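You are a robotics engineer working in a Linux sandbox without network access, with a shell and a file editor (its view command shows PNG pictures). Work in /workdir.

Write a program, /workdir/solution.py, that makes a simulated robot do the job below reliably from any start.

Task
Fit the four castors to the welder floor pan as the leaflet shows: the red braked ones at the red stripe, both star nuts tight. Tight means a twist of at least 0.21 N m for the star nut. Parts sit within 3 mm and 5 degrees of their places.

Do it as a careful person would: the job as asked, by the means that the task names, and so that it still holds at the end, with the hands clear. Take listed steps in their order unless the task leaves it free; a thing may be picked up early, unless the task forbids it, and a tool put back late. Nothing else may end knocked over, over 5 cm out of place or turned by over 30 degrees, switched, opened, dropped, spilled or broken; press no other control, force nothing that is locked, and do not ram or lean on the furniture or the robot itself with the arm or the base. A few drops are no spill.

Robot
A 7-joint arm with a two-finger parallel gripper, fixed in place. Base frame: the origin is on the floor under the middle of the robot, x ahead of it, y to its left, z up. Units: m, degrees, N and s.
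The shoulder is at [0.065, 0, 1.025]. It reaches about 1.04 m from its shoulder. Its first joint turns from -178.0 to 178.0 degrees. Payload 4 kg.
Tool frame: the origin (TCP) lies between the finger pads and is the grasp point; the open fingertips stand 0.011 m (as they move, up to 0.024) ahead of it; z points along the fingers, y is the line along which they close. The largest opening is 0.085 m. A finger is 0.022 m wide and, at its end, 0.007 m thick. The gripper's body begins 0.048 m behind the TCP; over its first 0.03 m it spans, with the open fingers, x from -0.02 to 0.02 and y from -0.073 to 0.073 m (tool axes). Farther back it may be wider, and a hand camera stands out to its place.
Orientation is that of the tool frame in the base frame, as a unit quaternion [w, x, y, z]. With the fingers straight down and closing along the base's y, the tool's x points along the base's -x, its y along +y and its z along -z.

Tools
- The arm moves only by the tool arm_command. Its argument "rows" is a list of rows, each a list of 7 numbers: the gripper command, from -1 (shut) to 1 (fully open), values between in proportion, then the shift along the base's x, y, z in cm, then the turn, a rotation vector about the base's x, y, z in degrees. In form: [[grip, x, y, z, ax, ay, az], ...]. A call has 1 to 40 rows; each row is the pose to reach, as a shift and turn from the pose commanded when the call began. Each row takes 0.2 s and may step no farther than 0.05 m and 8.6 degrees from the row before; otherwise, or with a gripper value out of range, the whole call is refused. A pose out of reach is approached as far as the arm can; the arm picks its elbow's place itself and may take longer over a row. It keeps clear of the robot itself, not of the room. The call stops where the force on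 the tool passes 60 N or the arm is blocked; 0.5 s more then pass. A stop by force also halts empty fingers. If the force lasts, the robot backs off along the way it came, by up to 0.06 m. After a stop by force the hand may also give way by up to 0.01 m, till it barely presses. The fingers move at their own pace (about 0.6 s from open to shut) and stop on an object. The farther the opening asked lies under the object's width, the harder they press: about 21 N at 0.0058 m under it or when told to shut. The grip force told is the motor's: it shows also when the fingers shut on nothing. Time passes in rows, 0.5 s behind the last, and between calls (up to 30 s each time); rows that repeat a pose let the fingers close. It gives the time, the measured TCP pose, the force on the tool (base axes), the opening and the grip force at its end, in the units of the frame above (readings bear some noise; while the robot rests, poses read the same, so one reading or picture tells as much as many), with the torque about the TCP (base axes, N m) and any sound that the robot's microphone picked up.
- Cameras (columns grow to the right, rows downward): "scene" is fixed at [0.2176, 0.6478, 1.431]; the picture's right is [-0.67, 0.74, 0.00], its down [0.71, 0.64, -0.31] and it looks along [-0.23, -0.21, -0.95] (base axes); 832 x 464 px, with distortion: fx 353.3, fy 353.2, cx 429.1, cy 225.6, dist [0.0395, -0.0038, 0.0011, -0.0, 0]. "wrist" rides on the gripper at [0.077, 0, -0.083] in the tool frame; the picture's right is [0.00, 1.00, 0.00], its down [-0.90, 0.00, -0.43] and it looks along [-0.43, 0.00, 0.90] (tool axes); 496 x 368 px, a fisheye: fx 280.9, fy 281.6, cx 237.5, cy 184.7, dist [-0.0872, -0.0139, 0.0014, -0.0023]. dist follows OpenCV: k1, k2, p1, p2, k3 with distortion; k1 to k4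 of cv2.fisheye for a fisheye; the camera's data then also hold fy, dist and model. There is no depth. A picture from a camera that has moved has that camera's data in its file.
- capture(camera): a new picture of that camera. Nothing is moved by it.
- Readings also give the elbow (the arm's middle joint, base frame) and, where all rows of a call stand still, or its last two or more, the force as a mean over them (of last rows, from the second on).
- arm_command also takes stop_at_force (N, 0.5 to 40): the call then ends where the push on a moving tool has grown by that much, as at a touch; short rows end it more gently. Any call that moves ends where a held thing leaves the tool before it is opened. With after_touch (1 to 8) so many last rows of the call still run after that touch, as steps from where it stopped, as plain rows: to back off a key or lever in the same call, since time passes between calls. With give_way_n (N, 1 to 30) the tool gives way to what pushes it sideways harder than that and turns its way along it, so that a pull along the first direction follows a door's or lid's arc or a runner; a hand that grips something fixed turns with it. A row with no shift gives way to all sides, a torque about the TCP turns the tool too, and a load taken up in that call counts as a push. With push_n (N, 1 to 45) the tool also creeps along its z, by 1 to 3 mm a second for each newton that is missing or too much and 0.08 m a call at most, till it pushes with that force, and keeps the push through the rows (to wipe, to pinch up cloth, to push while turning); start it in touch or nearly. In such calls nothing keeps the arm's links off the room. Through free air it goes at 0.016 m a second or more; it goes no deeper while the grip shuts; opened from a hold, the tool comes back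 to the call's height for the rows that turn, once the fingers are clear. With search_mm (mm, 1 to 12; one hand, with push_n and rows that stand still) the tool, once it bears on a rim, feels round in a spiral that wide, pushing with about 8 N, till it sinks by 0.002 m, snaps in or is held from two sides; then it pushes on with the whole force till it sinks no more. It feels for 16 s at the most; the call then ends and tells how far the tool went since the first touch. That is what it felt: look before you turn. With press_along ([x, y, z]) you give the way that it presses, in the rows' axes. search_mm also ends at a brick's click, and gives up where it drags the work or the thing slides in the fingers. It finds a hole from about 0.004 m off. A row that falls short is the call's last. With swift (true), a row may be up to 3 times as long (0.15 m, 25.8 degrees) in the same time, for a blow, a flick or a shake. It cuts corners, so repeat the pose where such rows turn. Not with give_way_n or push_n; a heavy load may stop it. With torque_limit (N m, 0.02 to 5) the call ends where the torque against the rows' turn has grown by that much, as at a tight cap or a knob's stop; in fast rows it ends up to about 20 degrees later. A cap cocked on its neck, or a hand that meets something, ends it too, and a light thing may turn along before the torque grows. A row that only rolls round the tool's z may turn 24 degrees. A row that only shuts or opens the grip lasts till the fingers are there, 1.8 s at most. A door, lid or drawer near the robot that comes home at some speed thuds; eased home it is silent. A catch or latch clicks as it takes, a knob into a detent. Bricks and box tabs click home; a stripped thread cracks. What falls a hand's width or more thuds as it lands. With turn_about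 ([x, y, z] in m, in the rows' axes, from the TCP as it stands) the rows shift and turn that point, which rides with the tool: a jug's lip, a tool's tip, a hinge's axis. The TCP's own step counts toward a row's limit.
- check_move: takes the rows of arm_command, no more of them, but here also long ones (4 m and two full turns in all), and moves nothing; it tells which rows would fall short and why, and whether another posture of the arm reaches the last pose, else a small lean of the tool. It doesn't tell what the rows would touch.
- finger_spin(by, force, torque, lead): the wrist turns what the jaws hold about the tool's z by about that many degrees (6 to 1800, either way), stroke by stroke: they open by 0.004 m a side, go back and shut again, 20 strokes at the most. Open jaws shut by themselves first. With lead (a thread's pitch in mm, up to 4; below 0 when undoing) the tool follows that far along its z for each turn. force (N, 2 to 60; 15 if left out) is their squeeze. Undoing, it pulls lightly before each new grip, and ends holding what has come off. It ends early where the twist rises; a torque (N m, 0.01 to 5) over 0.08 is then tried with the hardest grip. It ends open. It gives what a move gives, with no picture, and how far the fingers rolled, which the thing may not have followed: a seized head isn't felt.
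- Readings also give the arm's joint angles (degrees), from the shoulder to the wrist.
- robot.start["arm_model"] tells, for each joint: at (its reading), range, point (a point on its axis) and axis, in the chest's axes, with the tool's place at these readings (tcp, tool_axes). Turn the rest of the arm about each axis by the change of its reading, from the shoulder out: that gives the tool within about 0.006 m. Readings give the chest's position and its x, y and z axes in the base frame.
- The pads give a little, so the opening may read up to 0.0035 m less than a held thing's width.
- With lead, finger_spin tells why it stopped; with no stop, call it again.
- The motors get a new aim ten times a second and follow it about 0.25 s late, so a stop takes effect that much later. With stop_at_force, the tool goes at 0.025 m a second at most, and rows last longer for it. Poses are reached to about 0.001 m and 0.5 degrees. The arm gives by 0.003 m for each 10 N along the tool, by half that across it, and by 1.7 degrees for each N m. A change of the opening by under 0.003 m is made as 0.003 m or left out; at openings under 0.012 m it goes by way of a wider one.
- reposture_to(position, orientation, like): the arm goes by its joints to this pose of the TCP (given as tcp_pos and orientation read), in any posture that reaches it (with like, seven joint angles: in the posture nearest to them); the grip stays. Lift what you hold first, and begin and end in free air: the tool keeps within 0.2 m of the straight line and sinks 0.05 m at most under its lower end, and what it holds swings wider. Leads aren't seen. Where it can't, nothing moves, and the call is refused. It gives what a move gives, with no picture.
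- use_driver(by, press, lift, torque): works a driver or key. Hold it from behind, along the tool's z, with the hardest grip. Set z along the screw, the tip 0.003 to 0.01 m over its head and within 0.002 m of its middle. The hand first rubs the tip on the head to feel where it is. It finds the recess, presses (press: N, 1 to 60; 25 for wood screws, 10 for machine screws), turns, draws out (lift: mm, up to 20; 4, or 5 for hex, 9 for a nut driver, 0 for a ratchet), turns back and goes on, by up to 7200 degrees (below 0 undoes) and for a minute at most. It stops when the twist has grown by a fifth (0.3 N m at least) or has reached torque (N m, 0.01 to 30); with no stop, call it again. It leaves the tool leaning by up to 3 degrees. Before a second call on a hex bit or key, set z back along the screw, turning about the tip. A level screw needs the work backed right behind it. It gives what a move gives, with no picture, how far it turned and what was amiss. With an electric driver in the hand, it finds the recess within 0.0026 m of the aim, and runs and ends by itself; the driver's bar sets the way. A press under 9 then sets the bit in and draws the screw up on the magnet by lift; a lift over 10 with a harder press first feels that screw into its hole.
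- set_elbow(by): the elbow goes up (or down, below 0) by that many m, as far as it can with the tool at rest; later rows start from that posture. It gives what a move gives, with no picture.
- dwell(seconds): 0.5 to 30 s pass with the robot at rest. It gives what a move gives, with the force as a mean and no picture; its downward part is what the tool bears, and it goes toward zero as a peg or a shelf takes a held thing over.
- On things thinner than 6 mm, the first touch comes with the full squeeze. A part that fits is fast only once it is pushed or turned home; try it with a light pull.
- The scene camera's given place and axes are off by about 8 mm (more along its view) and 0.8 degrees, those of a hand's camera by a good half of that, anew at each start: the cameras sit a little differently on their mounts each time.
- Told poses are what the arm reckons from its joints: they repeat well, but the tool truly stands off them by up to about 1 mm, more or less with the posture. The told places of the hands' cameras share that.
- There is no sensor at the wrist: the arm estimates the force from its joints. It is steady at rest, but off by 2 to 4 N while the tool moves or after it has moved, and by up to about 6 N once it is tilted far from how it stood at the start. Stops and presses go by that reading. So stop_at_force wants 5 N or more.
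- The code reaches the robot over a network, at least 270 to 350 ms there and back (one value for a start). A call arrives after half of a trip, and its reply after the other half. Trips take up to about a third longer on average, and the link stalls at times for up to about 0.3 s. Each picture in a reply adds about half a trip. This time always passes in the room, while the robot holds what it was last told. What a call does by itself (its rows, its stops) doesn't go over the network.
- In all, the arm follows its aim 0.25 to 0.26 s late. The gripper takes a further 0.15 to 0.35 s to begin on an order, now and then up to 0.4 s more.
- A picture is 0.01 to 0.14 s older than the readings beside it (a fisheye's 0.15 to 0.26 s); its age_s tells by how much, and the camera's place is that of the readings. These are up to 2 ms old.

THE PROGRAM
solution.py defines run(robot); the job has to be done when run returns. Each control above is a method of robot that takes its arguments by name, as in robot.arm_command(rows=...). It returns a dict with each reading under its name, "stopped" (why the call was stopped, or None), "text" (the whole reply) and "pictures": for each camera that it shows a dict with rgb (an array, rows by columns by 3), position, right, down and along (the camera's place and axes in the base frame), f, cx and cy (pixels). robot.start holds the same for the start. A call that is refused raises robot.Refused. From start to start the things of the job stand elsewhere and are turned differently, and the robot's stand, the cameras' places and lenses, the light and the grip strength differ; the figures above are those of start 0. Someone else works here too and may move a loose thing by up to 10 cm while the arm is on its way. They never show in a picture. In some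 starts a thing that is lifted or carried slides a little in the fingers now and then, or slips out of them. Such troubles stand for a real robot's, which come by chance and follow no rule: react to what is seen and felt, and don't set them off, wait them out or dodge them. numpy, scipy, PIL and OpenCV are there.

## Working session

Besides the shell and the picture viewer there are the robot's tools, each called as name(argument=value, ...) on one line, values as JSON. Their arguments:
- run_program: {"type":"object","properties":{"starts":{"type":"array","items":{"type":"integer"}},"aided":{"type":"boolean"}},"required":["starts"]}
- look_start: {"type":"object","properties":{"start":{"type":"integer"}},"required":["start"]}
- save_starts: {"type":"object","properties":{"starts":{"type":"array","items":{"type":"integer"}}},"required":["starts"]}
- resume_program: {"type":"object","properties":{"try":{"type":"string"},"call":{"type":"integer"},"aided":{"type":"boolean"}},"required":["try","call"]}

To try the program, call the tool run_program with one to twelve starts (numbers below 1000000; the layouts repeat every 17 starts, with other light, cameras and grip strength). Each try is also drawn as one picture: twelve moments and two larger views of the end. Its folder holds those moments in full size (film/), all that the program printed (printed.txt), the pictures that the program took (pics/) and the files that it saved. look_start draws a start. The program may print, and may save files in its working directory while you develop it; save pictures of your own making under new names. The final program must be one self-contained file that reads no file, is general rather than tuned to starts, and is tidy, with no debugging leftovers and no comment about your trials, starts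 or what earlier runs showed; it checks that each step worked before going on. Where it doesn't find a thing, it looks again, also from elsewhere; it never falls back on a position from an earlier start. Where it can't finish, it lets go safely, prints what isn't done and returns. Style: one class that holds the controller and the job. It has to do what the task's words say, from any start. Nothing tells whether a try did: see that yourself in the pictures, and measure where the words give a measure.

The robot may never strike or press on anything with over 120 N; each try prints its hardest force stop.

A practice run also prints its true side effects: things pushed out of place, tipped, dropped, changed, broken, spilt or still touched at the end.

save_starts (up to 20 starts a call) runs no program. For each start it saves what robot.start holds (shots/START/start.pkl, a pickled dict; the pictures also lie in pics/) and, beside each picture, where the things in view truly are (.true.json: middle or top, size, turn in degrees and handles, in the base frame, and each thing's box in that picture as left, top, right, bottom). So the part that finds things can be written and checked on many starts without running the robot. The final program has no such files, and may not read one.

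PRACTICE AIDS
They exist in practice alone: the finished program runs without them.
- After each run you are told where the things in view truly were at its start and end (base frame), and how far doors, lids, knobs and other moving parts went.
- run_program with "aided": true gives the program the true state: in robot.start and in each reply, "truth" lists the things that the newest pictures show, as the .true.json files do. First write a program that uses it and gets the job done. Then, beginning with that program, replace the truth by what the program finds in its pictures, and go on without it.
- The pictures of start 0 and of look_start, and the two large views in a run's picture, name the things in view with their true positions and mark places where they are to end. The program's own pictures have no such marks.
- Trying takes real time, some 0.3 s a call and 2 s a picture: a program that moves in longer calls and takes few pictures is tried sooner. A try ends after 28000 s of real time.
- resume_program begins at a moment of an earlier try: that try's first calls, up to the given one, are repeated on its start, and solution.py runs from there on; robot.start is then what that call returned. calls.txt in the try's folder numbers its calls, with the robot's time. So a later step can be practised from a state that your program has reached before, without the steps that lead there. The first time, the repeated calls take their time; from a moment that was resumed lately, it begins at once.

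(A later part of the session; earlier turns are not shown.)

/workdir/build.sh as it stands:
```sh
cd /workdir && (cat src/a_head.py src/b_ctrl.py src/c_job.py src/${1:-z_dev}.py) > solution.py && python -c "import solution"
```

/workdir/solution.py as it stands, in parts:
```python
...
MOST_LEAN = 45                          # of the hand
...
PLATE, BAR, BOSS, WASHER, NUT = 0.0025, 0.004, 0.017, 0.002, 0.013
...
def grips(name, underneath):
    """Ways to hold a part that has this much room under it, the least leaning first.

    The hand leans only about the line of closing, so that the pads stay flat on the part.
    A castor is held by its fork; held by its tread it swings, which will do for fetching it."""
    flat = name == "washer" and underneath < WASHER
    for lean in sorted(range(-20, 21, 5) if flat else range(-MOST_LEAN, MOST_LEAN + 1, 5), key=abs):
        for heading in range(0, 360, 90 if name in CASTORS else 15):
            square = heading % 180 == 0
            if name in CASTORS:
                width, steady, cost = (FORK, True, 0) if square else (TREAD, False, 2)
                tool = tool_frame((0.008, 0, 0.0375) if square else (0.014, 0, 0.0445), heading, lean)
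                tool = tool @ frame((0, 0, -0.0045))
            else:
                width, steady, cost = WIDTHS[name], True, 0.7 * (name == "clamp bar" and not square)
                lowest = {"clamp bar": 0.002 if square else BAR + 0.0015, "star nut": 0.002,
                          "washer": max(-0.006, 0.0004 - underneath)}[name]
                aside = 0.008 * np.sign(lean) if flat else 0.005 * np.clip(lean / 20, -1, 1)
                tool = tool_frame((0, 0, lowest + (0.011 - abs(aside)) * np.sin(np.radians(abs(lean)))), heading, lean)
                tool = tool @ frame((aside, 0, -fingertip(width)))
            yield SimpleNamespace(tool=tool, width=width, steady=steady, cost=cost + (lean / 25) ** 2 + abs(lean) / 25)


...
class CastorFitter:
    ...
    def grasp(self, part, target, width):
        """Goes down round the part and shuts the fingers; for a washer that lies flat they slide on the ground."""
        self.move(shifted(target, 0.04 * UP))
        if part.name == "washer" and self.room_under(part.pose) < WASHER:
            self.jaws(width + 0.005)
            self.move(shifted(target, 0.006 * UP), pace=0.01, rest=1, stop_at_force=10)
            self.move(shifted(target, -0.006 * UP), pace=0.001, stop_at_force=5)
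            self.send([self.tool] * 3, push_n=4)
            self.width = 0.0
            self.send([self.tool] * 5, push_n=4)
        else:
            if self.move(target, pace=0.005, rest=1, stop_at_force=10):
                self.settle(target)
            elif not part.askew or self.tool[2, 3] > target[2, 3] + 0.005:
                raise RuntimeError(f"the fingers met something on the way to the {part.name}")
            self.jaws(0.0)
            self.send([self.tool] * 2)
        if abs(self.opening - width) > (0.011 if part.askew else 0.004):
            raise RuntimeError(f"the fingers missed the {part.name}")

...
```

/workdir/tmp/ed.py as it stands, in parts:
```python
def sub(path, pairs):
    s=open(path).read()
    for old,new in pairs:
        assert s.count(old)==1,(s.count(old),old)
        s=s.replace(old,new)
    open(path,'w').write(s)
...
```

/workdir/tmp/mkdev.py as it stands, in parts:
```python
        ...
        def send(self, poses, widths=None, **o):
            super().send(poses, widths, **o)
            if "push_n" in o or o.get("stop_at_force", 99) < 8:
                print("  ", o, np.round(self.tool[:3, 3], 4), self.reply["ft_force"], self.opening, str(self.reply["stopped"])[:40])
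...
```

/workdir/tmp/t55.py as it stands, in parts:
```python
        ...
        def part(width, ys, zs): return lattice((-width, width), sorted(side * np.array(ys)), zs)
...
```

```bash
cd /workdir; sed -n 1,260p src/a_head.py; cat tmp/mkexp.py tmp/mkdev.py tmp/ed.py
```

```text
"""Fits four castors to the welder floor pan, in the order of the leaflet.

Braked castors (at the red stripe), plain castors, clamp bars, washers, star nuts.
Things are found by matching solid models to colour maps and measured by fitting their
edges in the wrist camera, whose mount is first calibrated on the pan's markings.
Lengths are in m (shapes of parts in mm), angles in degrees, poses are 4 x 4 matrices.
"""
import itertools
from types import SimpleNamespace

import cv2
import numpy as np
from scipy import ndimage
from scipy.optimize import least_squares
from scipy.spatial.transform import Rotation

MM = 0.001
UP = np.array([0.0, 0.0, 1.0])

SHOULDER = np.array([0.065, 0.0, 1.025])
HAND_LENGTH = 0.3095                    # wrist centre to TCP
UPPER_ARM, FOREARM = 0.421, 0.314
WRIST_RANGE = (0.265, 0.722)            # usable distance of the wrist from the shoulder
MOST_LEAN = 45                          # of the hand
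LEAST_BEND = 10                         # of the wrist, which may flip over when it is straight
CAMERA_IN_TOOL = np.array([0.077, 0.0, -0.083])
CAMERA_AXES = Rotation.from_euler("zy", [90, -25.5], degrees=True).as_matrix().T
FULL_OPENING = 0.085
BENCH_GUESS = 0.73                      # replaced by the measured height
CELL = 0.005                            # of the bench map, which spans the arm's reach
MAP_HALF = 1.1

PAN_TOP, STUD_TOP = 0.020, 0.053        # above the pan's foot
STUD_X, SEAT_Y = 0.090, 0.066           # the stripe is at the pan's -x end
PLATE, BAR, BOSS, WASHER, NUT = 0.0025, 0.004, 0.017, 0.002, 0.013
REST_TOP, REST_SPAN = 0.015, 0.029
PIN = 0.006
MOST_TILT = 120                         # of a fallen part
PITCH, THREAD = 0.00125, 0.0075         # of the studs; a nut runs down by the thread's length

TONES = ("shade", "warmth", "blueness")
TONE_MIX = np.array([(1 / 3, 1 / 3, 1 / 3), (1.3, -1.3, 0), (0, -1.3, 1.3)])
CASTORS = ("braked castor", "plain castor")
ORDER = CASTORS + ("clamp bar", "washer", "star nut")
FORK, WHEEL, TREAD, PLATE_SIDE = 0.030, 0.020, 0.0497, 0.050    # widths by which a castor may be held
WIDTHS = {"clamp bar": 0.026, "washer": 0.024, "star nut": 0.0275}
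PLAY = 0.016                            # extra opening with which the fingers pass a part
NUT_PLAY = 0.012                        # the same between two strokes on a nut
HOVER = 0.055                           # height over a grasp from which the part is measured
TURN_STEP = 7.5                         # the most that the hand turns in a row
SWEEP = 45                              # of a stroke on a nut; longer ones drag the pan along
TIGHT = 0.21                            # N m
BAR_DRAG = 1.0                          # tightening drags a bar round by about this much
RUN_DOWN, MOST_STROKES = 46, 86         # strokes on a nut before it can be tight, and in all
CRUISE = 0.10                           # a height over the bench that clears all the parts
CLEARANCE = 0.025                       # between a carried part and what it passes over
SAG = 0.015                             # a castor can slide this much farther down in the fingers than other parts
LEAST_DETAIL = 2e5                      # pixels per square metre in which parts can be made out
MOST_COST = 30.0                        # of a way to handle a part that is still worth trying
MOST_STEPS, MOST_SETBACKS = 70, 14


# ---------------------------------------------------------------- geometry

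def frame(position=(0, 0, 0), yaw=0.0, pitch=0.0, roll=0.0):
    pose = np.eye(4)
    pose[:3, :3] = Rotation.from_euler("ZYX", [yaw, pitch, roll], degrees=True).as_matrix()
    pose[:3, 3] = position
    return pose


def tool_frame(position, heading, lean=0.0):
    """Fingers down, camera behind the heading; lean tips the wrist towards the heading."""
    return frame(position, heading, 180.0 + lean)


def shifted(pose, by):
    return frame(by) @ pose


def place(pose, points):
    return points @ pose[:3, :3].T + pose[:3, 3]


def yaw_of(pose):
    return np.degrees(np.arctan2(-pose[0, 1], pose[1, 1]))


def lean_of(tool):
    return np.degrees(np.arctan2(tool[2, 0], -tool[2, 2]))


def tilt_of(pose):
    return np.degrees(np.arccos(np.clip(pose[2, 2], -1, 1)))


def wrap(angle, period=360.0):
    return (angle + period / 2) % period - period / 2


def direction(angle):
    return np.array([np.cos(np.radians(angle)), np.sin(np.radians(angle)), 0.0])


def azimuth(position):
    return np.degrees(np.arctan2(position[1] - SHOULDER[1], position[0] - SHOULDER[0]))


def radius(position):
    return np.hypot(position[0] - SHOULDER[0], position[1] - SHOULDER[1])


def apart(one, other):
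    return np.linalg.norm(one[:2, 3] - other[:2, 3])


def ramp(value, zero, one):
    return np.clip((value - zero) / (one - zero), 0, 1)


def rating(entry):
    """The score or the cost with which a tuple begins."""
    return entry[0]


def fingertip(opening):
    """How far the fingertips stand ahead of the TCP."""
    return 0.057 * np.sqrt(1 - (opening / 0.114 - 0.103) ** 2) - 0.0327


# ---------------------------------------------------------------- shapes (given in mm)

def box(xs, ys, zs):
    return np.array(list(itertools.product(xs, ys, zs)), float) * MM


def lattice(xs, ys, zs, step=8):
    return box(*(np.linspace(a, b, int(np.ceil((b - a) / step)) + 1) for a, b in (xs, ys, zs)))


def drum(size, zs, x=0, y=0):
    turn = np.radians(np.arange(0, 360, 18))
    return np.array([(x + size * np.cos(a), y + size * np.sin(a), z) for a in turn for z in zs]) * MM


def axle_drum(size, ys):
    return drum(size, ys, 14, 41)[:, [0, 2, 1]]


def rim(size, zs, x=0, y=0, inward=False, count=32):
    """Edge samples round a circle: x, y, outward normal, lower and upper height."""
    turn = np.arange(count) * 2 * np.pi / count
    sign = -1 if inward else 1
    return np.array([((x + size * np.cos(a)) * MM, (y + size * np.sin(a)) * MM,
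                      sign * np.cos(a), sign * np.sin(a), zs[0] * MM, zs[1] * MM) for a in turn])


def border(xs, ys, zs, step, corner):
    """Edge samples along a rectangle, without its corners."""
    def along(a, b):
        count = max(1, int((b - a - 2 * corner) / step))
        return a + corner + (np.arange(count) + 0.5) * (b - a - 2 * corner) / count
    rows = [(x, y, 0, n) for y, n in zip(ys, (-1, 1)) for x in along(*xs)]
    rows += [(x, y, n, 0) for x, n in zip(xs, (-1, 1)) for y in along(*ys)]
    return np.array([(x * MM, y * MM, nx, ny, zs[0] * MM, zs[1] * MM) for x, y, nx, ny in rows])


def castor_model(body, tyre, pedal):
    """x runs along the trail, from the middle of the plate's underside."""
    corners = list(itertools.product((-20, 20), repeat=2))
    plate = np.vstack([drum(5, (0, PLATE / MM), x, y) for x, y in corners])
    base = [(body, plate), (body, drum(18, (3, 11)))] + [(body, box((20, 48), (-9.5, 9.5), (10, 13)))] * pedal
    legs = [np.vstack([box((-12, 14), ys, (11,)), axle_drum(7, ys)]) for ys in ((-14, -11), (11, 14))]
    pieces = base + [("any", leg) for leg in legs]
    pieces += [(tyre, np.vstack([axle_drum(23.5, (-10, 10)), axle_drum(25, (-4, 4))]))]
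    for side, leg in zip((-1, 1), legs):
        pieces += [("any", axle_drum(15, (10 * side,)), (0, side, 0)), ("any", leg, (0, side, 0))]
    pieces += [(*piece, -UP) for piece in base]
    edges = [border((-25, 25), (-25, 25), (0, PLATE / MM), 1.2, 5)]
    edges += [rim(3, (0, PLATE / MM), x, y, inward=True, count=14) for x, y in corners]
    edges += [rim(5, (0, PLATE / MM), x, y, count=24)[[k + 2, k + 3, k + 4]]
              for (x, y), k in zip(corners, (12, 6, 18, 0))]
    return SimpleNamespace(pieces=pieces, edges=np.vstack(edges), key=tyre, heart=(0.014, 0, 0.041), key_z=0.048,
                           blob=0.018, period=360, height=0.066, screens=slice(1, None),
                           rests=[(0, 0), (69, 0), (-108, 0), (0, 98), (0, -98)])


def all_models():
    """Each model has coloured convex pieces in the order of drawing, edge samples, a key colour (in a blob of
    a certain size, at key_z), a heart, the period of its turn, the pieces that may screen its edges, and the
    pitch and roll of the ways in which it may come to rest."""
    stripe, slot_x = ((-57.95, -34.92), (-95.07, 95.07)), (-9.2, 46.48)
    slots = [(slot_x, (13.34 * k - 0.94, 13.34 * k + 3.62)) for k in range(-4, 5)]
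    top = (PAN_TOP / MM,) * 2
    pan = SimpleNamespace(
        pieces=[("grey", box((-130, 130), (-100, 100), (0, top[0]))), ("red", box(*stripe, top))]
        + [("any", box(slot_x, (-55, 58), top))]
        + [("any", drum(4, (top[0], STUD_TOP / MM), x)) for x in (-STUD_X / MM, STUD_X / MM)],
        edges=np.vstack([border((-130, 130), (-100, 100), (0, top[0]), 6, 3), border(*stripe, top, 4, 2)]
                        + [border(*slot, top, 7, 2) for slot in slots]),
        key="red", heart=(0, 0, PAN_TOP), key_z=PAN_TOP, blob=0.02, period=360, height=PAN_TOP, screens=slice(3, 5))
    bar = SimpleNamespace(
        pieces=[("yellow", box((-45.5, 45.5), (-11, 11), (0, 4))), ("yellow", drum(13, (0, 17))),
                ("dark", drum(3.6, (17,)), UP), ("dark", drum(3.6, (0,)), -UP)],
        edges=np.vstack([border((-45.5, 45.5), (-11, 11), (0, 4), 1.5, 1), rim(4.4, (17, 17), inward=True),
                         rim(13, (17, 17))]),
        key="yellow", heart=(0, 0, 0.0085), key_z=0.008, blob=0.022, period=180, height=BOSS, screens=slice(1, 2),
        rests=[(0, 0), (0, 90)])
    rest = SimpleNamespace(
        pieces=[("wood", box((-50, 50), (-22, 22), (0, 5)))]
        + [("wood", box((x - 6, x + 6), (-22, 22), (5, 15))) for x in (-29, 29)]
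        + [("any", drum(13, (16,), x)) for x in (-29, 29)],
        edges=border((-50, 50), (-22, 22), (0, 5), 2, 1),
        key="wood", heart=(0, 0, 0.006), key_z=0.006, blob=0.03, period=180, height=REST_TOP, screens=slice(0))
    washer = SimpleNamespace(
        pieces=[("grey", drum(12, (0, 2)))],
        edges=np.vstack([rim(12, (0, 2), count=64), rim(4.47, (0, 2), inward=True, count=24)]),
        key="grey", heart=(0, 0, 0.001), period=0, height=WASHER, screens=slice(0))
    nut = SimpleNamespace(
        pieces=[("dark", drum(13.4, (0, 13))), ("brass", drum(6.3, (13,)), UP), ("any", drum(4.6, (13,)), UP)],
        edges=np.vstack([rim(6.27, (13, 13), count=40), rim(4.18, (13, 13), inward=True, count=24)]),
        key="knob", heart=(0, 0, 0.0065), key_z=0.011, blob=0.022, period=0, height=NUT, screens=slice(0),
        rests=[(0, 0), (0, 90)])
    return {"pan": pan, "braked castor": castor_model("grey", "red", True),
            "plain castor": castor_model("dark", "dark", False), "clamp bar": bar,
            "washer rest": rest, "washer": washer, "star nut": nut}


MODELS = all_models()


def hand_points(opening):
    """Points that fill the hand, the camera and the wrist with some room to spare, in the tool's frame."""
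    half, tip = opening / MM / 2, fingertip(opening) / MM
    finger = np.vstack([lattice((-11, 11), (half, half + 8), (tip - 38, tip)),
                        lattice((-11, 11), (half, half + 15), (tip - 40, tip - 18)),
                        lattice((-19, 19), (half, half + 33), (-75, tip - 36))])
    upper = [((-58, 40), (-40, 40), (-115, -75)), ((62, 98), (-22, 22), (-105, -75)),
             ((-45, 80), (-45, 45), (-160, -125)), ((-65, 65), (-65, 65), (-370, -220))]
    return np.vstack([finger, finger * (1, -1, 1), lattice((-20, 20), (-45, 45), (-78, -48))]
                     + [lattice(*ranges, step=22) for ranges in upper])


def hand_solids(opening):
    """The hand as the wrist camera sees it, in the tool's frame."""
    half, tip = opening / MM / 2, fingertip(opening) / MM
    link = [lattice((-12, 12), (half + 10, half + 33), (tip - 52, tip - 45)), lattice((-14, 14), (20, 73), (-100, -95))]
    finger = [lattice((-11, 11), (half, half + 8), (tip - 38, tip)), np.vstack(link),
              lattice((-11, 11), (half, half + 11), (tip - 50, tip - 24)),
              lattice((-19, 19), (half, half + 18), (-90, tip - 47))]
    return finger + [piece * (1, -1, 1) for piece in finger] + [box((-20, 20), (-45, 45), (-90, -62))]


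# ---------------------------------------------------------------- pictures

def project(view, points):
    """Pixel places of points in the base frame."""
    seen = (points - view.position) @ view.axes.T
    x, y, z = seen[..., 0], seen[..., 1], seen[..., 2]
    k = view.dist
import sys,base64,zlib
blob=base64.b64encode(zlib.compress(open('dev_231.pkl','rb').read())).decode()
open('/workdir/src/z_test.py','w').write(f'''

def run(robot):
    import pickle, base64, zlib
    f = CastorFitter(robot)
    vars(f).update(pickle.loads(zlib.decompress(base64.b64decode("{blob}"))))
    f.loose = [p for p in f.loose if p.name != "washer"]
    f.look()
    def truth():
        t = [t for t in robot.capture(camera="wrist")["truth"] if t["name"] == "wide washer" and t["centre"][1] < 0.55]
        return t[0] if t else None
    def show(tag):
        print(tag, "z%.1f" % ((f.tool[2, 3] - z0) * 1000), "F%.0f" % f.reply["ft_force"][2], "o%.1f" % (f.opening * 1000), "g%.0f" % f.reply["grip_force"], "LEFT" * ("left" in str(f.reply["stopped"])), end=" | ")
    top = f.pan[2, 3] + PAN_TOP
    pose = frame((0.419, 0.473, top), 0)
    def here():
        f.hover(tool_frame(pose[:3, 3] + 0.024 * UP, -135), 0.024)
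        t = truth()
        return f.locate(f.look(), "washer", frame(np.r_[np.array(t["centre"][:2]) - 0.001, top]))[0]
    for ask, push, lean, start in {sys.argv[1]}:
        pose = here()
        if apart(pose, f.pan) > 0.02:
            f.jaws(0.0)
            tool = tool_frame(pose[:3, 3] + 0.026 * UP, -135)
            f.move(shifted(tool, 0.01 * UP), rest=1)
            f.move(shifted(tool, -0.01 * UP), pace=0.001, stop_at_force=5)
            f.move(shifted(f.tool, np.r_[f.pan[:2, 3] - pose[:2, 3], 0]), pace=0.002, push_n=6)
            f.move(shifted(f.tool, HOVER * UP))
            pose = frame(np.r_[f.pan[:2, 3], top])
            pose = here()
        target = tool_frame(pose[:3, 3], -135, lean) @ frame((0.0105 * np.sign(lean), 0, -fingertip(0.024)))
        z0 = target[2, 3]
        f.move(shifted(target, 0.04 * UP))
        f.jaws(start)
        f.move(shifted(target, 0.006 * UP), pace=0.01, rest=1, stop_at_force=10)
        f.move(shifted(target, -0.006 * UP), pace=0.001, stop_at_force=5)
        f.send([f.tool] * (3 + int(push // 5)), push_n=push, press_along=[0, 0, -1])
        print(ask, push, lean, start, end=": ")
        show("down")
        for a in ask:
            f.width = a
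            f.send([f.tool] * 5, push_n=push, press_along=[0, 0, -1])
            show("shut")
        f.move(shifted(target, 0.008 * UP), pace=0.001, rest=5)
        show("lifted")
        f.send([f.tool] * 20)
        t = truth()
        print(t and (t["centre"], t["tilt"]))
        f.move(shifted(target, 0.001 * UP), pace=0.002)
        f.jaws(0.04)
        f.move(shifted(f.tool, HOVER * UP), pace=0.015)
''')
import sys,base64,zlib
blob=base64.b64encode(zlib.compress(open(sys.argv[1],'rb').read())).decode()
stop=sys.argv[2]
open('/workdir/src/z_test.py','w').write(f'''

def run(robot):
    import pickle, base64, zlib
    class Dev(CastorFitter):
        def attempt(self, step):
            if len(self.fitted) >= {stop}:
                raise SystemExit
            super().attempt(step)
            print(round(self.reply["time_s"]), "loose", [(p.name[:6], p.pose[:3, 3].round(3).tolist(), p.askew) for p in self.loose if p.name != "washer rest"], "fitted", len(self.fitted))
        def send(self, poses, widths=None, **o):
            super().send(poses, widths, **o)
            if "push_n" in o or o.get("stop_at_force", 99) < 8:
                print("  ", o, np.round(self.tool[:3, 3], 4), self.reply["ft_force"], self.opening, str(self.reply["stopped"])[:40])
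    f = Dev(robot)
    vars(f).update(pickle.loads(zlib.decompress(base64.b64decode("{blob}"))))
    f.astray = True
    f.setbacks = 10
    try:
        f.work()
    except SystemExit:
        pass
''')
def sub(path, pairs):
    s=open(path).read()
    for old,new in pairs:
        assert s.count(old)==1,(s.count(old),old)
        s=s.replace(old,new)
    open(path,'w').write(s)
def between(path,a,b):
    s=open(path).read(); i=s.index(a); return s[i:s.index(b,i)]
A,B,C='/workdir/src/a_head.py','/workdir/src/b_ctrl.py','/workdir/src/c_job.py'
```

```bash
cd /workdir/tmp && cat > e80.py <<'EOF'
from ed import *
sub(B,[('''    The hand leans only about the line of closing, so that the pads stay flat on the part.
    A castor is held by its fork; held by its tread it swings, which will do for fetching it."""
    flat = name == "washer" and underneath < WASHER
    for lean in sorted(range(-20, 21, 5) if flat else range(-MOST_LEAN, MOST_LEAN + 1, 5), key=abs):
''','''    The hand leans only about the line of closing, so that the pads stay flat on the part.
    A castor is held by its fork; held by its tread it swings, which will do for fetching it.
    A washer that lies flat is pinched between the low corners of leaning fingertips."""
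    flat = name == "washer" and underneath < WASHER
    leans = sorted(range(-MOST_LEAN, MOST_LEAN + 1, 5), key=abs)
    for lean in (lean for lean in leans if abs(lean) >= 15 * flat):
'''),
('aside = 0.008 * np.sign(lean) if flat','aside = 0.0105 * np.sign(lean) if flat')])
sub(C,[('''            self.send([self.tool] * 3, push_n=4)
            self.width = 0.0
            self.send([self.tool] * 5, push_n=4)
''','''            self.send([self.tool] * 4, push_n=6, press_along=[0, 0, -1])
            self.width = 0.0
            self.send([self.tool] * 5, push_n=6, press_along=[0, 0, -1])
''')])
EOF
python e80.py; python mkdev.py dev_231.pkl 8; cd ..; sh build.sh z_test; awk 'length>120' solution.py | cut -c1-100
```

```text
            print(round(self.reply["time_s"]), "loose", [(p.name[:6], p.pose[:3, 3].round(3).tolist(
                print("  ", o, np.round(self.tool[:3, 3], 4), self.reply["ft_force"], self.opening, 
    vars(f).update(pickle.loads(zlib.decompress(base64.b64decode("eJzt3X2sZdd51/F97bEdJ+lLnCoUIlAEQj
```

resume_program(try="039_start231", call=256)

```text
start 231: the program ran to its end; ended at 725 s after 137 calls; force stops 0; side effects: none; picture: runs/046_start231/film.png
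truly, at the start (base frame, m): welder floor pan middle [0.4, 0.513, 0.756], turned -45.0 degrees; braked castor middle [0.45, 0.306, 0.732], turned 45.0 degrees; braked castor middle [0.135, 0.685, 0.732], turned -41.0 degrees; clamp bar middle [0.211, 0.586, 0.739], turned -73.0 degrees; wide washer middle [0.297, 0.323, 0.746], turned -42.0 degrees; plain castor middle [0.282, 0.78, 0.732], turned 105.0 degrees; plain castor middle [0.59, 0.417, 0.732], turned 145.0 degrees; clamp bar middle [0.477, 0.186, 0.739], turned 30.0 degrees; wide washer middle [0.34, 0.284, 0.746], turned -42.0 degrees; star nut middle [0.221, 0.331, 0.736], turned -85.0 degrees; star nut middle [0.267, 0.381, 0.736], turned 89.0 degrees; braked castor wheel middle [0.46, 0.316, 0.771], turned to -0.0 degrees (shut 0.0, open 360.0); braked castor fork middle [0.453, 0.31, 0.752], turned to 0.0 degrees (shut 0.0, open 360.0); braked castor pedal middle [0.474, 0.33, 0.742], turned to -0.0 degrees (shut 0.0, open 24.0); washer rest middle [0.318, 0.304, 0.737], turned -42.0 degrees; plain castor wheel middle [0.578, 0.425, 0.771], turned to -0.0 degrees (shut 0.0, open 360.0)
truly, at the end (base frame, m): welder floor pan middle [0.399, 0.513, 0.756], turned -45.0 degrees; braked castor middle [0.383, 0.623, 0.752], turned 45.0 degrees; braked castor middle [0.289, 0.53, 0.752], turned -135.0 degrees; clamp bar middle [0.336, 0.577, 0.761], turned -44.0 degrees; wide washer middle [0.336, 0.577, 0.77], turned 114.0 degrees; plain castor middle [0.509, 0.496, 0.752], turned 45.0 degrees; plain castor middle [0.416, 0.403, 0.752], turned -135.0 degrees; clamp bar middle [0.463, 0.449, 0.761], turned 136.0 degrees; wide washer middle [0.463, 0.449, 0.77], turned 6.0 degrees; star nut middle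 [0.221, 0.331, 0.736], turned -85.0 degrees; star nut middle [0.267, 0.381, 0.736], turned 89.0 degrees; braked castor wheel middle [0.392, 0.633, 0.791], turned to 0.1 degrees (shut 0.0, open 360.0); braked castor wheel middle [0.279, 0.52, 0.791], turned to -0.4 degrees (shut 0.0, open 360.0); braked castor fork middle [0.386, 0.627, 0.772], turned to 0.1 degrees (shut 0.0, open 360.0); braked castor fork middle [0.286, 0.527, 0.772], turned to -0.2 degrees (shut 0.0, open 360.0); braked castor pedal middle [0.407, 0.648, 0.762], turned to -0.0 degrees (shut 0.0, open 24.0)
truly, parts that move: braked castor wheel turns from 0 (shut) to 360 (open) degrees: -0 at the start, -0.4 to 0.1 on the way, -0.4 at the end; braked castor fork turns from 0 (shut) to 360 (open) degrees: 0 at the start, -0.2 to 0.1 on the way, -0.2 at the end; braked castor pedal turns from 0 (shut) to 24 (open) degrees: -0 at the start, -0 to -0 on the way, -0 at the end; plain castor wheel turns from 0 (shut) to 360 (open) degrees: -0 at the start, -0.3 to 0.5 on the way, -0.3 at the end; plain castor fork turns from 0 (shut) to 360 (open) degrees: -0.4 at the start, -0.4 to -0.4 on the way, -0.4 at the end; plain castor fork turns from 0 (shut) to 360 (open) degrees: -0.7 at the start, -0.7 to -0.7 on the way, -0.7 at the end; plain castor wheel turns from 0 (shut) to 360 (open) degrees: -0.3 at the start, -0.3 to -0.3 on the way, -0.3 at the end; plain castor wheel turns from 0 (shut) to 360 (open) degrees: 0.5 at the start, 0.5 to 0.5 on the way, 0.5 at the end
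504 loose [('star n', [0.266, 0.38, 0.73], False), ('washer', [0.339, 0.283, 0.745], False), ('washer', [0.436, 0.45, 0.75], False)] fitted 6
   {'stop_at_force': 7} [0.4625 0.4489 0.7935] [-2.9, -0.3, 0.2] 0.024 None
552 loose [('star n', [0.266, 0.38, 0.73], False), ('washer', [0.436, 0.45, 0.75], False)] fitted 7
   {'stop_at_force': 5} [0.433  0.4553 0.7803] [-2.4, 0.1, 2.3] 0.0 stopped in row 17: the force on the tool
   {'push_n': 6, 'press_along': [0, 0, -1]} [0.4131 0.4842 0.7736] [-1.2, -1.5, 5.2] 0.0 None
608 loose [('star n', [0.266, 0.38, 0.73], False), ('washer', [0.433, 0.451, 0.75], False)] fitted 7
   {'stop_at_force': 5} [0.4245 0.4529 0.778 ] [-1.0, -1.1, 1.8] 0.0 stopped in row 19: the force on the tool
   {'push_n': 6, 'press_along': [0, 0, -1]} [0.4078 0.482  0.7777] [0.4, -1.9, 6.0] 0.0 None
667 loose [('star n', [0.266, 0.38, 0.73], False), ('washer', [0.416, 0.48, 0.75], False)] fitted 7
   {'stop_at_force': 5} [0.4173 0.4833 0.7758] [-2.2, 0.4, 3.9] 0.0288 stopped in row 11: the force on the tool
   {'push_n': 6, 'press_along': [0, 0, -1]} [0.4175 0.4836 0.7757] [-2.6, -0.1, 6.6] 0.0293 None
   {'push_n': 6, 'press_along': [0, 0, -1]} [0.4177 0.4839 0.7766] [-1.8, 1.6, 5.9] 0.0229 None
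   {'stop_at_force': 7} [0.3379 0.5784 0.7957] [-1.8, -0.9, 1.7] 0.0229 stopped in row 22: the force on the tool
725 loose [('star n', [0.266, 0.38, 0.73], False)] fitted 8
```

```bash
cd /workdir; sh build.sh z_final; awk 'length>120' solution.py | cut -c1-100; tail -5 solution.py; export OMP_NUM_THREADS=1 OPENBLAS_NUM_THREADS=1; cd tmp && time python t75.py 2>&1 | tail -30
```

```text
        print("Not done: " + ", ".join(left) if left else "Done: all four castors are fitted and both nuts are tight.")


def run(robot):
    CastorFitter(robot).work()
[('braked castor', array([0.544, 0.271])), ('braked castor', array([0.257, 0.571])), ('plain castor', array([0.216, 0.648])), ('plain castor', array([0.611, 0.385])), ('clamp bar', array([0.531, 0.131])), ('clamp bar', array([0.079, 0.581])), ('washer rest', array([0.375, 0.27 ])), ('star nut', array([0.416, 0.168])), ('star nut', array([0.198, 0.514])), ('washer', array([0.355, 0.293])), ('washer', array([0.393, 0.248]))]
['fit a braked castor', 'fit a plain castor', 'fit a plain castor', 'fit a clamp bar', 'fit a clamp bar', 'fit a washer', 'fit a washer', 'fit a star nut', 'fit a star nut', 'tighten a star nut', 'tighten a star nut']
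plain castor [np.float64(0.0), np.float64(0.3)]
clamp bar [np.float64(1.8), np.float64(1.2)]
washer [np.float64(1.7), np.float64(1.7)]
star nut [np.float64(1.2), np.float64(1.2)]
0.02
-96.05729184896154
ok
ok
ok
real	1m50.849s
user	1m48.230s
sys	0m3.464s
```

```bash
cd /workdir; cp solution.py tmp/sol_047.py; rm -rf tmp/src_047; cp -r src tmp/src_047; md5sum solution.py
```

```text
920f1f1083e75a8365f1f2b67684f47e  solution.py
```

run_program(starts=[236,237,238,239,240,241,242,243,244,245,246,247])

```text
start 236: the program ran to its end; ended at 1435 s after 619 calls; force stops 0; side effects: none; picture: runs/047_start236/film.png
truly, at the start (base frame, m): welder floor pan middle [0.354, 0.534, 0.756], turned -46.0 degrees; braked castor middle [0.489, 0.307, 0.732], turned 21.0 degrees; braked castor middle [0.206, 0.771, 0.732], turned 153.0 degrees; clamp bar middle [0.103, 0.621, 0.739], turned -80.0 degrees; wide washer middle [0.243, 0.403, 0.746], turned -62.0 degrees; plain castor middle [0.29, 0.814, 0.732], turned 140.0 degrees; plain castor middle [0.535, 0.416, 0.732], turned -168.0 degrees; clamp bar middle [0.456, 0.233, 0.739], turned 41.0 degrees; wide washer middle [0.27, 0.352, 0.746], turned -62.0 degrees; star nut middle [0.101, 0.501, 0.736], turned -123.0 degrees; star nut middle [0.363, 0.282, 0.736], turned -27.0 degrees; braked castor wheel middle [0.502, 0.312, 0.771], turned to -0.0 degrees (shut 0.0, open 360.0); braked castor fork middle [0.494, 0.309, 0.752], turned to 0.0 degrees (shut 0.0, open 360.0); braked castor pedal middle [0.521, 0.319, 0.742], turned to -0.0 degrees (shut 0.0, open 24.0); plain castor wheel middle [0.521, 0.413, 0.771], turned to -0.0 degrees (shut 0.0, open 360.0); plain castor fork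 middle [0.53, 0.415, 0.752], turned to 0.0 degrees (shut 0.0, open 360.0)
truly, at the end (base frame, m): welder floor pan middle [0.353, 0.535, 0.756], turned -46.0 degrees; braked castor middle [0.338, 0.645, 0.752], turned 44.0 degrees; braked castor middle [0.244, 0.554, 0.752], turned -136.0 degrees; clamp bar middle [0.415, 0.469, 0.76], turned -46.0 degrees; plain castor middle [0.463, 0.515, 0.752], turned 44.0 degrees; plain castor middle [0.368, 0.424, 0.752], turned -136.0 degrees; clamp bar middle [0.291, 0.6, 0.76], turned 134.0 degrees; star nut middle [0.415, 0.47, 0.778], turned -125.0 degrees; star nut middle [0.291, 0.6, 0.778], turned -34.0 degrees; plain castor wheel middle [0.358, 0.415, 0.791], turned to -0.7 degrees (shut 0.0, open 360.0); plain castor wheel middle [0.473, 0.525, 0.791], turned to -2.1 degrees (shut 0.0, open 360.0); plain castor fork middle [0.364, 0.421, 0.772], turned to 0.2 degrees (shut 0.0, open 360.0); plain castor fork middle [0.467, 0.519, 0.772], turned to -0.2 degrees (shut 0.0, open 360.0); braked castor wheel middle [0.234, 0.545, 0.791], turned to 1.6 degrees (shut 0.0, open 360.0); braked castor wheel middle [0.349, 0.655, 0.791], turned to -1.5 degrees (shut 0.0, open 360.0); braked castor fork middle [0.24, 0.551, 0.772], turned to 0.1 degrees (shut 0.0, open 360.0)
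truly, parts that move: braked castor wheel turns from 0 (shut) to 360 (open) degrees: -0 at the start, -1.5 to 16 on the way, -1.5 at the end; braked castor fork turns from 0 (shut) to 360 (open) degrees: 0 at the start, -1.1 to 0.1 on the way, 0.1 at the end; braked castor pedal turns from 0 (shut) to 24 (open) degrees: -0 at the start, -0 to -0 on the way, -0 at the end; plain castor wheel turns from 0 (shut) to 360 (open) degrees: -0 at the start, -0.4 to 21.5 on the way, -0.3 at the end; plain castor fork turns from 0 (shut) to 360 (open) degrees: 0 at the start, -0.2 to 0 on the way, -0.1 at the end; braked castor fork turns from 0 (shut) to 360 (open) degrees: -0 at the start, -0 to -0 on the way, -0 at the end; braked castor fork turns from 0 (shut) to 360 (open) degrees: -0.2 at the start, -0.2 to 0.2 on the way, 0 at the end; braked castor fork turns from 0 (shut) to 360 (open) degrees: -0 at the start, -0 to -0 on the way, -0 at the end
Done: all four castors are fitted and both nuts are tight.

start 237: the program ran to its end; ended at 1361 s after 602 calls; force stops 0; side effects: none; picture: runs/047_start237/film.png
truly, at the start (base frame, m): welder floor pan middle [0.404, 0.449, 0.756], turned 43.0 degrees; braked castor middle [0.432, 0.25, 0.732], turned 164.0 degrees; braked castor middle [0.215, 0.597, 0.732], turned -118.0 degrees; clamp bar middle [0.053, 0.538, 0.739], turned 64.0 degrees; wide washer middle [0.168, 0.411, 0.746], turned -31.0 degrees; plain castor middle [0.257, 0.732, 0.732], turned -131.0 degrees; plain castor middle [0.609, 0.363, 0.732], turned -164.0 degrees; clamp bar middle [0.497, 0.164, 0.739], turned -75.0 degrees; wide washer middle [0.218, 0.382, 0.746], turned -31.0 degrees; star nut middle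 [0.082, 0.419, 0.736], turned 68.0 degrees; star nut middle [0.285, 0.169, 0.736], turned -149.0 degrees; washer rest middle [0.193, 0.397, 0.737], turned -31.0 degrees; braked castor wheel middle [0.418, 0.253, 0.771], turned to -0.0 degrees (shut 0.0, open 360.0); braked castor wheel middle [0.208, 0.585, 0.771], turned to -0.0 degrees (shut 0.0, open 360.0); braked castor pedal middle [0.399, 0.259, 0.742], turned to -0.0 degrees (shut 0.0, open 24.0); braked castor pedal middle [0.199, 0.567, 0.742], turned to -0.0 degrees (shut 0.0, open 24.0)
truly, at the end (base frame, m): welder floor pan middle [0.404, 0.449, 0.756], turned 43.0 degrees; braked castor middle [0.294, 0.435, 0.752], turned 133.0 degrees; braked castor middle [0.384, 0.339, 0.752], turned -47.0 degrees; clamp bar middle [0.47, 0.51, 0.76], turned 43.0 degrees; plain castor middle [0.424, 0.558, 0.752], turned 133.0 degrees; plain castor middle [0.514, 0.462, 0.752], turned -47.0 degrees; clamp bar middle [0.339, 0.387, 0.76], turned -136.0 degrees; star nut middle [0.338, 0.387, 0.778], turned -13.0 degrees; star nut middle [0.469, 0.51, 0.778], turned -104.0 degrees; plain castor wheel middle [0.415, 0.568, 0.791], turned to -0.7 degrees (shut 0.0, open 360.0); plain castor wheel middle [0.524, 0.452, 0.791], turned to -0.8 degrees (shut 0.0, open 360.0); plain castor fork middle [0.421, 0.562, 0.772], turned to -0.3 degrees (shut 0.0, open 360.0); plain castor fork middle [0.518, 0.458, 0.772], turned to -0.8 degrees (shut 0.0, open 360.0); castor base leaflet middle [0.547, 0.686, 0.863], turned -44.0 degrees; braked castor wheel middle [0.284, 0.445, 0.791], turned to -1.3 degrees (shut 0.0, open 360.0); braked castor wheel middle [0.393, 0.329, 0.791], turned to 0.8 degrees (shut 0.0, open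 360.0)
truly, parts that move: braked castor wheel turns from 0 (shut) to 360 (open) degrees: -0 at the start, -0 to -0 on the way, -0 at the end; braked castor wheel turns from 0 (shut) to 360 (open) degrees: -0 at the start, -0 to -0 on the way, -0 at the end; braked castor pedal turns from 0 (shut) to 24 (open) degrees: -0 at the start, -0 to -0 on the way, -0 at the end; braked castor pedal turns from 0 (shut) to 24 (open) degrees: -0 at the start, -0 to -0 on the way, -0 at the end; braked castor pedal turns from 0 (shut) to 24 (open) degrees: -0 at the start, -0 to -0 on the way, -0 at the end; braked castor fork turns from 0 (shut) to 360 (open) degrees: 0 at the start, -0.9 to 0 on the way, 0 at the end; plain castor wheel turns from 0 (shut) to 360 (open) degrees: -0 at the start, -0.1 to -0 on the way, -0.1 at the end; braked castor wheel turns from 0 (shut) to 360 (open) degrees: -0 at the start, -0.1 to 0.1 on the way, -0.1 at the end
Done: all four castors are fitted and both nuts are tight.

start 238: the program ran to its end; ended at 1504 s after 675 calls; force stops 0; side effects: none; picture: runs/047_start238/film.png
truly, at the start (base frame, m): welder floor pan middle [0.388, 0.551, 0.756], turned -45.0 degrees; braked castor middle [0.461, 0.359, 0.732], turned 81.0 degrees; braked castor middle [0.162, 0.685, 0.732], turned 103.0 degrees; clamp bar middle [0.06, 0.649, 0.739], turned 19.0 degrees; wide washer middle [0.267, 0.418, 0.746], turned -42.0 degrees; plain castor middle [0.255, 0.704, 0.732], turned -146.0 degrees; plain castor middle [0.578, 0.386, 0.732], turned -19.0 degrees; clamp bar middle [0.382, 0.256, 0.739], turned -171.0 degrees; wide washer middle [0.311, 0.38, 0.746], turned -42.0 degrees; star nut middle [0.12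, 0.563, 0.736], turned 61.0 degrees; star nut middle [0.271, 0.324, 0.736], turned -121.0 degrees; braked castor wheel middle [0.463, 0.373, 0.771], turned to -0.0 degrees (shut 0.0, open 360.0); braked castor fork middle [0.462, 0.364, 0.752], turned to 0.0 degrees (shut 0.0, open 360.0)
truly, at the end (base frame, m): welder floor pan middle [0.387, 0.552, 0.756], turned -46.0 degrees; braked castor middle [0.372, 0.662, 0.752], turned 44.0 degrees; braked castor middle [0.278, 0.571, 0.752], turned -136.0 degrees; clamp bar middle [0.449, 0.487, 0.76], turned -46.0 degrees; plain castor middle [0.402, 0.441, 0.752], turned -136.0 degrees; plain castor middle [0.497, 0.533, 0.752], turned 44.0 degrees; clamp bar middle [0.325, 0.617, 0.76], turned 134.0 degrees; star nut middle [0.45, 0.487, 0.778], turned 44.0 degrees; star nut middle [0.325, 0.617, 0.778], turned -127.0 degrees; plain castor wheel middle [0.392, 0.432, 0.791], turned to -0.8 degrees (shut 0.0, open 360.0); plain castor wheel middle [0.507, 0.543, 0.791], turned to -0.4 degrees (shut 0.0, open 360.0); plain castor fork middle [0.399, 0.438, 0.772], turned to -0.2 degrees (shut 0.0, open 360.0); plain castor fork middle [0.501, 0.537, 0.772], turned to -0.1 degrees (shut 0.0, open 360.0); braked castor wheel middle [0.268, 0.562, 0.791], turned to -92.3 degrees (shut 0.0, open 360.0); braked castor wheel middle [0.383, 0.672, 0.791], turned to -3.2 degrees (shut 0.0, open 360.0); braked castor fork middle [0.274, 0.568, 0.772], turned to -0.2 degrees (shut 0.0, open 360.0)
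truly, parts that move: braked castor wheel turns from 0 (shut) to 360 (open) degrees: -0 at the start, -93.4 to 15.6 on the way, -92.3 at the end; braked castor fork turns from 0 (shut) to 360 (open) degrees: 0 at the start, -1.2 to 0.8 on the way, -0.2 at the end; plain castor wheel turns from 0 (shut) to 360 (open) degrees: -0 at the start, -0 to 0.3 on the way, 0.2 at the end; plain castor fork turns from 0 (shut) to 360 (open) degrees: 0 at the start, -0.8 to 0.2 on the way, -0.2 at the end; braked castor pedal turns from 0 (shut) to 24 (open) degrees: -0 at the start, -0 to -0 on the way, -0 at the end; braked castor fork turns from 0 (shut) to 360 (open) degrees: -0 at the start, -0 to -0 on the way, -0 at the end; braked castor fork turns from 0 (shut) to 360 (open) degrees: -1 at the start, -1.2 to -1 on the way, -1.2 at the end; braked castor fork turns from 0 (shut) to 360 (open) degrees: -0 at the start, -0 to -0 on the way, -0 at the end
Setback after 369 s: the arm did not get through (stopped in row 5: the held thing left the tool; the commanded pose is now the measured one)
Setback after 472 s: the clamp bar is not where it was
Done: all four castors are fitted and both nuts are tight.

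start 239: the program ran to its end; ended at 1544 s after 685 calls; force stops 0; side effects: none; picture: runs/047_start239/film.png
truly, at the start (base frame, m): welder floor pan middle [0.311, 0.513, 0.756], turned -49.0 degrees; braked castor middle [0.438, 0.366, 0.732], turned -150.0 degrees; braked castor middle [0.068, 0.612, 0.732], turned -106.0 degrees; clamp bar middle [0.169, 0.707, 0.739], turned 52.0 degrees; wide washer middle [0.179, 0.387, 0.746], turned -36.0 degrees; plain castor middle [0.242, 0.741, 0.732], turned -124.0 degrees; plain castor middle [0.514, 0.407, 0.732], turned 20.0 degrees; clamp bar middle [0.441, 0.194, 0.739], turned 179.0 degrees; wide washer middle [0.225, 0.353, 0.746], turned -36.0 degrees; star nut middle [0.083, 0.443, 0.736], turned 51.0 degrees; star nut middle [0.388, 0.28, 0.736], turned -24.0 degrees; braked castor wheel middle [0.426, 0.359, 0.771], turned to -0.0 degrees (shut 0.0, open 360.0); braked castor fork middle [0.434, 0.363, 0.752], turned to 0.0 degrees (shut 0.0, open 360.0); plain castor wheel middle [0.528, 0.412, 0.771], turned to -0.0 degrees (shut 0.0, open 360.0); braked castor pedal middle [0.408, 0.349, 0.742], turned to -0.0 degrees (shut 0.0, open 24.0); plain castor fork middle [0.519, 0.409, 0.752], turned to 0.0 degrees (shut 0.0, open 360.0)
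truly, at the end (base frame, m): welder floor pan middle [0.312, 0.513, 0.756], turned -49.0 degrees; braked castor middle [0.203, 0.538, 0.752], turned -140.0 degrees; braked castor middle [0.303, 0.624, 0.752], turned 41.0 degrees; clamp bar middle [0.252, 0.58, 0.76], turned -49.0 degrees; plain castor middle [0.321, 0.402, 0.752], turned -139.0 degrees; plain castor middle [0.421, 0.488, 0.752], turned 41.0 degrees; clamp bar middle [0.372, 0.445, 0.76], turned 131.0 degrees; star nut middle [0.371, 0.445, 0.778], turned 41.0 degrees; star nut middle [0.253, 0.581, 0.778], turned -33.0 degrees; plain castor wheel middle [0.431, 0.498, 0.791], turned to -0.6 degrees (shut 0.0, open 360.0); plain castor wheel middle [0.311, 0.393, 0.791], turned to -1.4 degrees (shut 0.0, open 360.0); plain castor fork middle [0.425, 0.492, 0.772], turned to -0.7 degrees (shut 0.0, open 360.0); plain castor fork middle [0.317, 0.399, 0.772], turned to 0.4 degrees (shut 0.0, open 360.0); braked castor wheel middle [0.313, 0.633, 0.791], turned to 1.6 degrees (shut 0.0, open 360.0); braked castor wheel middle [0.192, 0.528, 0.791], turned to 0.4 degrees (shut 0.0, open 360.0); braked castor fork middle [0.307, 0.627, 0.772], turned to 0.1 degrees (shut 0.0, open 360.0)
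truly, parts that move: braked castor wheel turns from 0 (shut) to 360 (open) degrees: -0 at the start, -0.6 to 3 on the way, 1.6 at the end; braked castor fork turns from 0 (shut) to 360 (open) degrees: 0 at the start, -0.5 to 5.8 on the way, 0.1 at the end; plain castor wheel turns from 0 (shut) to 360 (open) degrees: -0 at the start, -0.5 to -0 on the way, -0.5 at the end; braked castor pedal turns from 0 (shut) to 24 (open) degrees: -0 at the start, -0 to -0 on the way, -0 at the end; plain castor fork turns from 0 (shut) to 360 (open) degrees: 0 at the start, -0.4 to 0.1 on the way, 0.1 at the end; braked castor wheel turns from 0 (shut) to 360 (open) degrees: -0 at the start, -0 to -0 on the way, -0 at the end; braked castor wheel turns from 0 (shut) to 360 (open) degrees: -0 at the start, -0 to -0 on the way, -0 at the end; braked castor wheel turns from 0 (shut) to 360 (open) degrees: 0 at the start, 0 to 0 on the way, 0 at the end
Setback after 158 s: the arm did not get through (stopped in row 8: the held thing left the tool; the commanded pose is now the measured one)
Setback after 571 s: the fingers missed the clamp bar
Done: all four castors are fitted and both nuts are tight.

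start 240: the program ran to its end; ended at 54 s after 32 calls; force stops 0; side effects: pressed on the robot itself with the arm or base; picture: runs/047_start240/film.png
truly, at the start (base frame, m): welder floor pan middle [0.326, 0.466, 0.756], turned -44.0 degrees; braked castor middle [0.379, 0.226, 0.732], turned 32.0 degrees; braked castor middle [0.17, 0.584, 0.732], turned -47.0 degrees; clamp bar middle [0.095, 0.744, 0.739], turned 142.0 degrees; wide washer middle [0.171, 0.421, 0.746], turned -43.0 degrees; plain castor middle [0.371, 0.678, 0.732], turned 115.0 degrees; plain castor middle [0.617, 0.365, 0.732], turned -133.0 degrees; clamp bar middle [0.456, 0.576, 0.739], turned -137.0 degrees; wide washer middle [0.213, 0.381, 0.746], turned -43.0 degrees; star nut middle [0.067, 0.482, 0.736], turned -167.0 degrees; star nut middle [0.29, 0.295, 0.736], turned -157.0 degrees; braked castor wheel middle [0.391, 0.234, 0.771], turned to -0.0 degrees (shut 0.0, open 360.0); braked castor fork middle [0.383, 0.229, 0.752], turned to 0.0 degrees (shut 0.0, open 360.0); braked castor pedal middle [0.408, 0.245, 0.742], turned to -0.0 degrees (shut 0.0, open 24.0); plain castor wheel middle [0.607, 0.355, 0.771], turned to -0.0 degrees (shut 0.0, open 360.0)
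truly, at the end (base frame, m): welder floor pan middle [0.326, 0.466, 0.756], turned -44.0 degrees; braked castor middle [0.379, 0.226, 0.732], turned 32.0 degrees; braked castor middle [0.17, 0.584, 0.732], turned -47.0 degrees; clamp bar middle [0.095, 0.744, 0.739], turned 142.0 degrees; wide washer middle [0.171, 0.421, 0.746], turned -43.0 degrees; plain castor middle [0.371, 0.678, 0.732], turned 115.0 degrees; plain castor middle [0.617, 0.365, 0.732], turned -133.0 degrees; clamp bar middle [0.456, 0.576, 0.739], turned -137.0 degrees; wide washer middle [0.213, 0.381, 0.746], turned -43.0 degrees; star nut middle [0.067, 0.482, 0.736], turned -167.0 degrees; star nut middle [0.29, 0.295, 0.736], turned -157.0 degrees; braked castor wheel middle [0.391, 0.234, 0.771], turned to -0.0 degrees (shut 0.0, open 360.0); braked castor fork middle [0.383, 0.229, 0.752], turned to 0.0 degrees (shut 0.0, open 360.0)
truly, parts that move: braked castor wheel turns from 0 (shut) to 360 (open) degrees: -0 at the start, -0 to -0 on the way, -0 at the end; braked castor fork turns from 0 (shut) to 360 (open) degrees: 0 at the start, 0 to 0 on the way, 0 at the end; braked castor pedal turns from 0 (shut) to 24 (open) degrees: -0 at the start, -0 to -0 on the way, -0 at the end; plain castor wheel turns from 0 (shut) to 360 (open) degrees: -0 at the start, -0 to -0 on the way, -0 at the end
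Setback after 7 s: row 1 steps farther than a row can; nothing moved
Setback after 7 s: row 1 steps farther than a row can; nothing moved
Setback after 7 s: row 1 steps farther than a row can; nothing moved
Setback after 7 s: row 1 steps farther than a row can; nothing moved
Setback after 7 s: row 1 steps farther than a row can; nothing moved
Setback after 7 s: row 1 steps farther than a row can; nothing moved
Setback after 7 s: row 1 steps farther than a row can; nothing moved
Setback after 7 s: row 1 steps farther than a row can; nothing moved
Setback after 7 s: row 1 steps farther than a row can; nothing moved
Setback after 7 s: row 1 steps farther than a row can; nothing moved
Setback after 7 s: row 1 steps farther than a row can; nothing moved
Setback after 7 s: row 1 steps farther than a row can; nothing moved
Setback after 7 s: row 1 steps farther than a row can; nothing moved
Setback after 7 s: row 1 steps farther than a row can; nothing moved
Not done: fit a braked castor, fit a braked castor, fit a plain castor, fit a plain castor, fit a clamp bar, fit a clamp bar, fit a washer, fit a washer, fit a star nut, fit a star nut, tighten a star nut, tighten a star nut

start 241: the program ran to its end; ended at 1472 s after 655 calls; force stops 0; side effects: none; picture: runs/047_start241/film.png
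truly, at the start (base frame, m): welder floor pan middle [0.5, 0.562, 0.756], turned -71.0 degrees; braked castor middle [0.59, 0.35, 0.732], turned 117.0 degrees; braked castor middle [0.259, 0.683, 0.732], turned -141.0 degrees; clamp bar middle [0.167, 0.596, 0.739], turned 7.0 degrees; wide washer middle [0.276, 0.502, 0.746], turned -42.0 degrees; plain castor middle [0.339, 0.76, 0.732], turned 167.0 degrees; plain castor middle [0.66, 0.253, 0.732], turned 76.0 degrees; clamp bar middle [0.547, 0.211, 0.739], turned 27.0 degrees; wide washer middle [0.319, 0.463, 0.746], turned -42.0 degrees; star nut middle [0.37, 0.406, 0.736], turned -44.0 degrees; star nut middle [0.391, 0.307, 0.736], turned -101.0 degrees; washer rest middle [0.297, 0.483, 0.737], turned -42.0 degrees; braked castor wheel middle [0.248, 0.675, 0.771], turned to -0.0 degrees (shut 0.0, open 360.0); brass outlet guide middle [0.123, 0.7, 0.746], turned 45.0 degrees; braked castor pedal middle [0.232, 0.662, 0.742], turned to -0.0 degrees (shut 0.0, open 24.0); braked castor fork middle [0.255, 0.68, 0.752], turned to 0.0 degrees (shut 0.0, open 360.0)
truly, at the end (base frame, m): welder floor pan middle [0.5, 0.562, 0.756], turned -71.0 degrees; braked castor middle [0.533, 0.668, 0.752], turned 19.0 degrees; braked castor middle [0.408, 0.625, 0.752], turned -161.0 degrees; clamp bar middle [0.47, 0.647, 0.76], turned -70.0 degrees; plain castor middle [0.592, 0.498, 0.752], turned 19.0 degrees; plain castor middle [0.467, 0.455, 0.752], turned -161.0 degrees; clamp bar middle [0.53, 0.476, 0.76], turned 109.0 degrees; star nut middle [0.529, 0.477, 0.778], turned -86.0 degrees; star nut middle [0.47, 0.647, 0.778], turned -83.0 degrees; braked castor wheel middle [0.395, 0.621, 0.791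], turned to -0.7 degrees (shut 0.0, open 360.0); braked castor fork middle [0.403, 0.624, 0.772], turned to -0.7 degrees (shut 0.0, open 360.0); braked castor wheel middle [0.546, 0.673, 0.791], turned to -0.8 degrees (shut 0.0, open 360.0); braked castor fork middle [0.538, 0.67, 0.772], turned to -0.2 degrees (shut 0.0, open 360.0); plain castor wheel middle [0.454, 0.451, 0.791], turned to -1.0 degrees (shut 0.0, open 360.0); plain castor fork middle [0.463, 0.454, 0.772], turned to -0.6 degrees (shut 0.0, open 360.0); plain castor wheel middle [0.605, 0.503, 0.791], turned to 0.3 degrees (shut 0.0, open 360.0)
truly, parts that move: braked castor wheel turns from 0 (shut) to 360 (open) degrees: -0 at the start, -0.5 to 0.1 on the way, -0.5 at the end; braked castor pedal turns from 0 (shut) to 24 (open) degrees: -0 at the start, -0 to -0 on the way, -0 at the end; braked castor fork turns from 0 (shut) to 360 (open) degrees: 0 at the start, -1 to 0 on the way, -0.7 at the end; braked castor wheel turns from 0 (shut) to 360 (open) degrees: -0 at the start, -0 to -0 on the way, -0 at the end; braked castor wheel turns from 0 (shut) to 360 (open) degrees: -0 at the start, -0 to -0 on the way, -0 at the end; plain castor wheel turns from 0 (shut) to 360 (open) degrees: -0 at the start, -0.4 to 25.9 on the way, -0.2 at the end; plain castor fork turns from 0 (shut) to 360 (open) degrees: 0 at the start, -0.8 to 0 on the way, -0.6 at the end; braked castor pedal turns from 0 (shut) to 24 (open) degrees: -0 at the start, -0 to -0 on the way, -0 at the end
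Done: all four castors are fitted and both nuts are tight.

start 242: the program ran to its end; ended at 1831 s after 799 calls; force stops 0; side effects: none; picture: runs/047_start242/film.png
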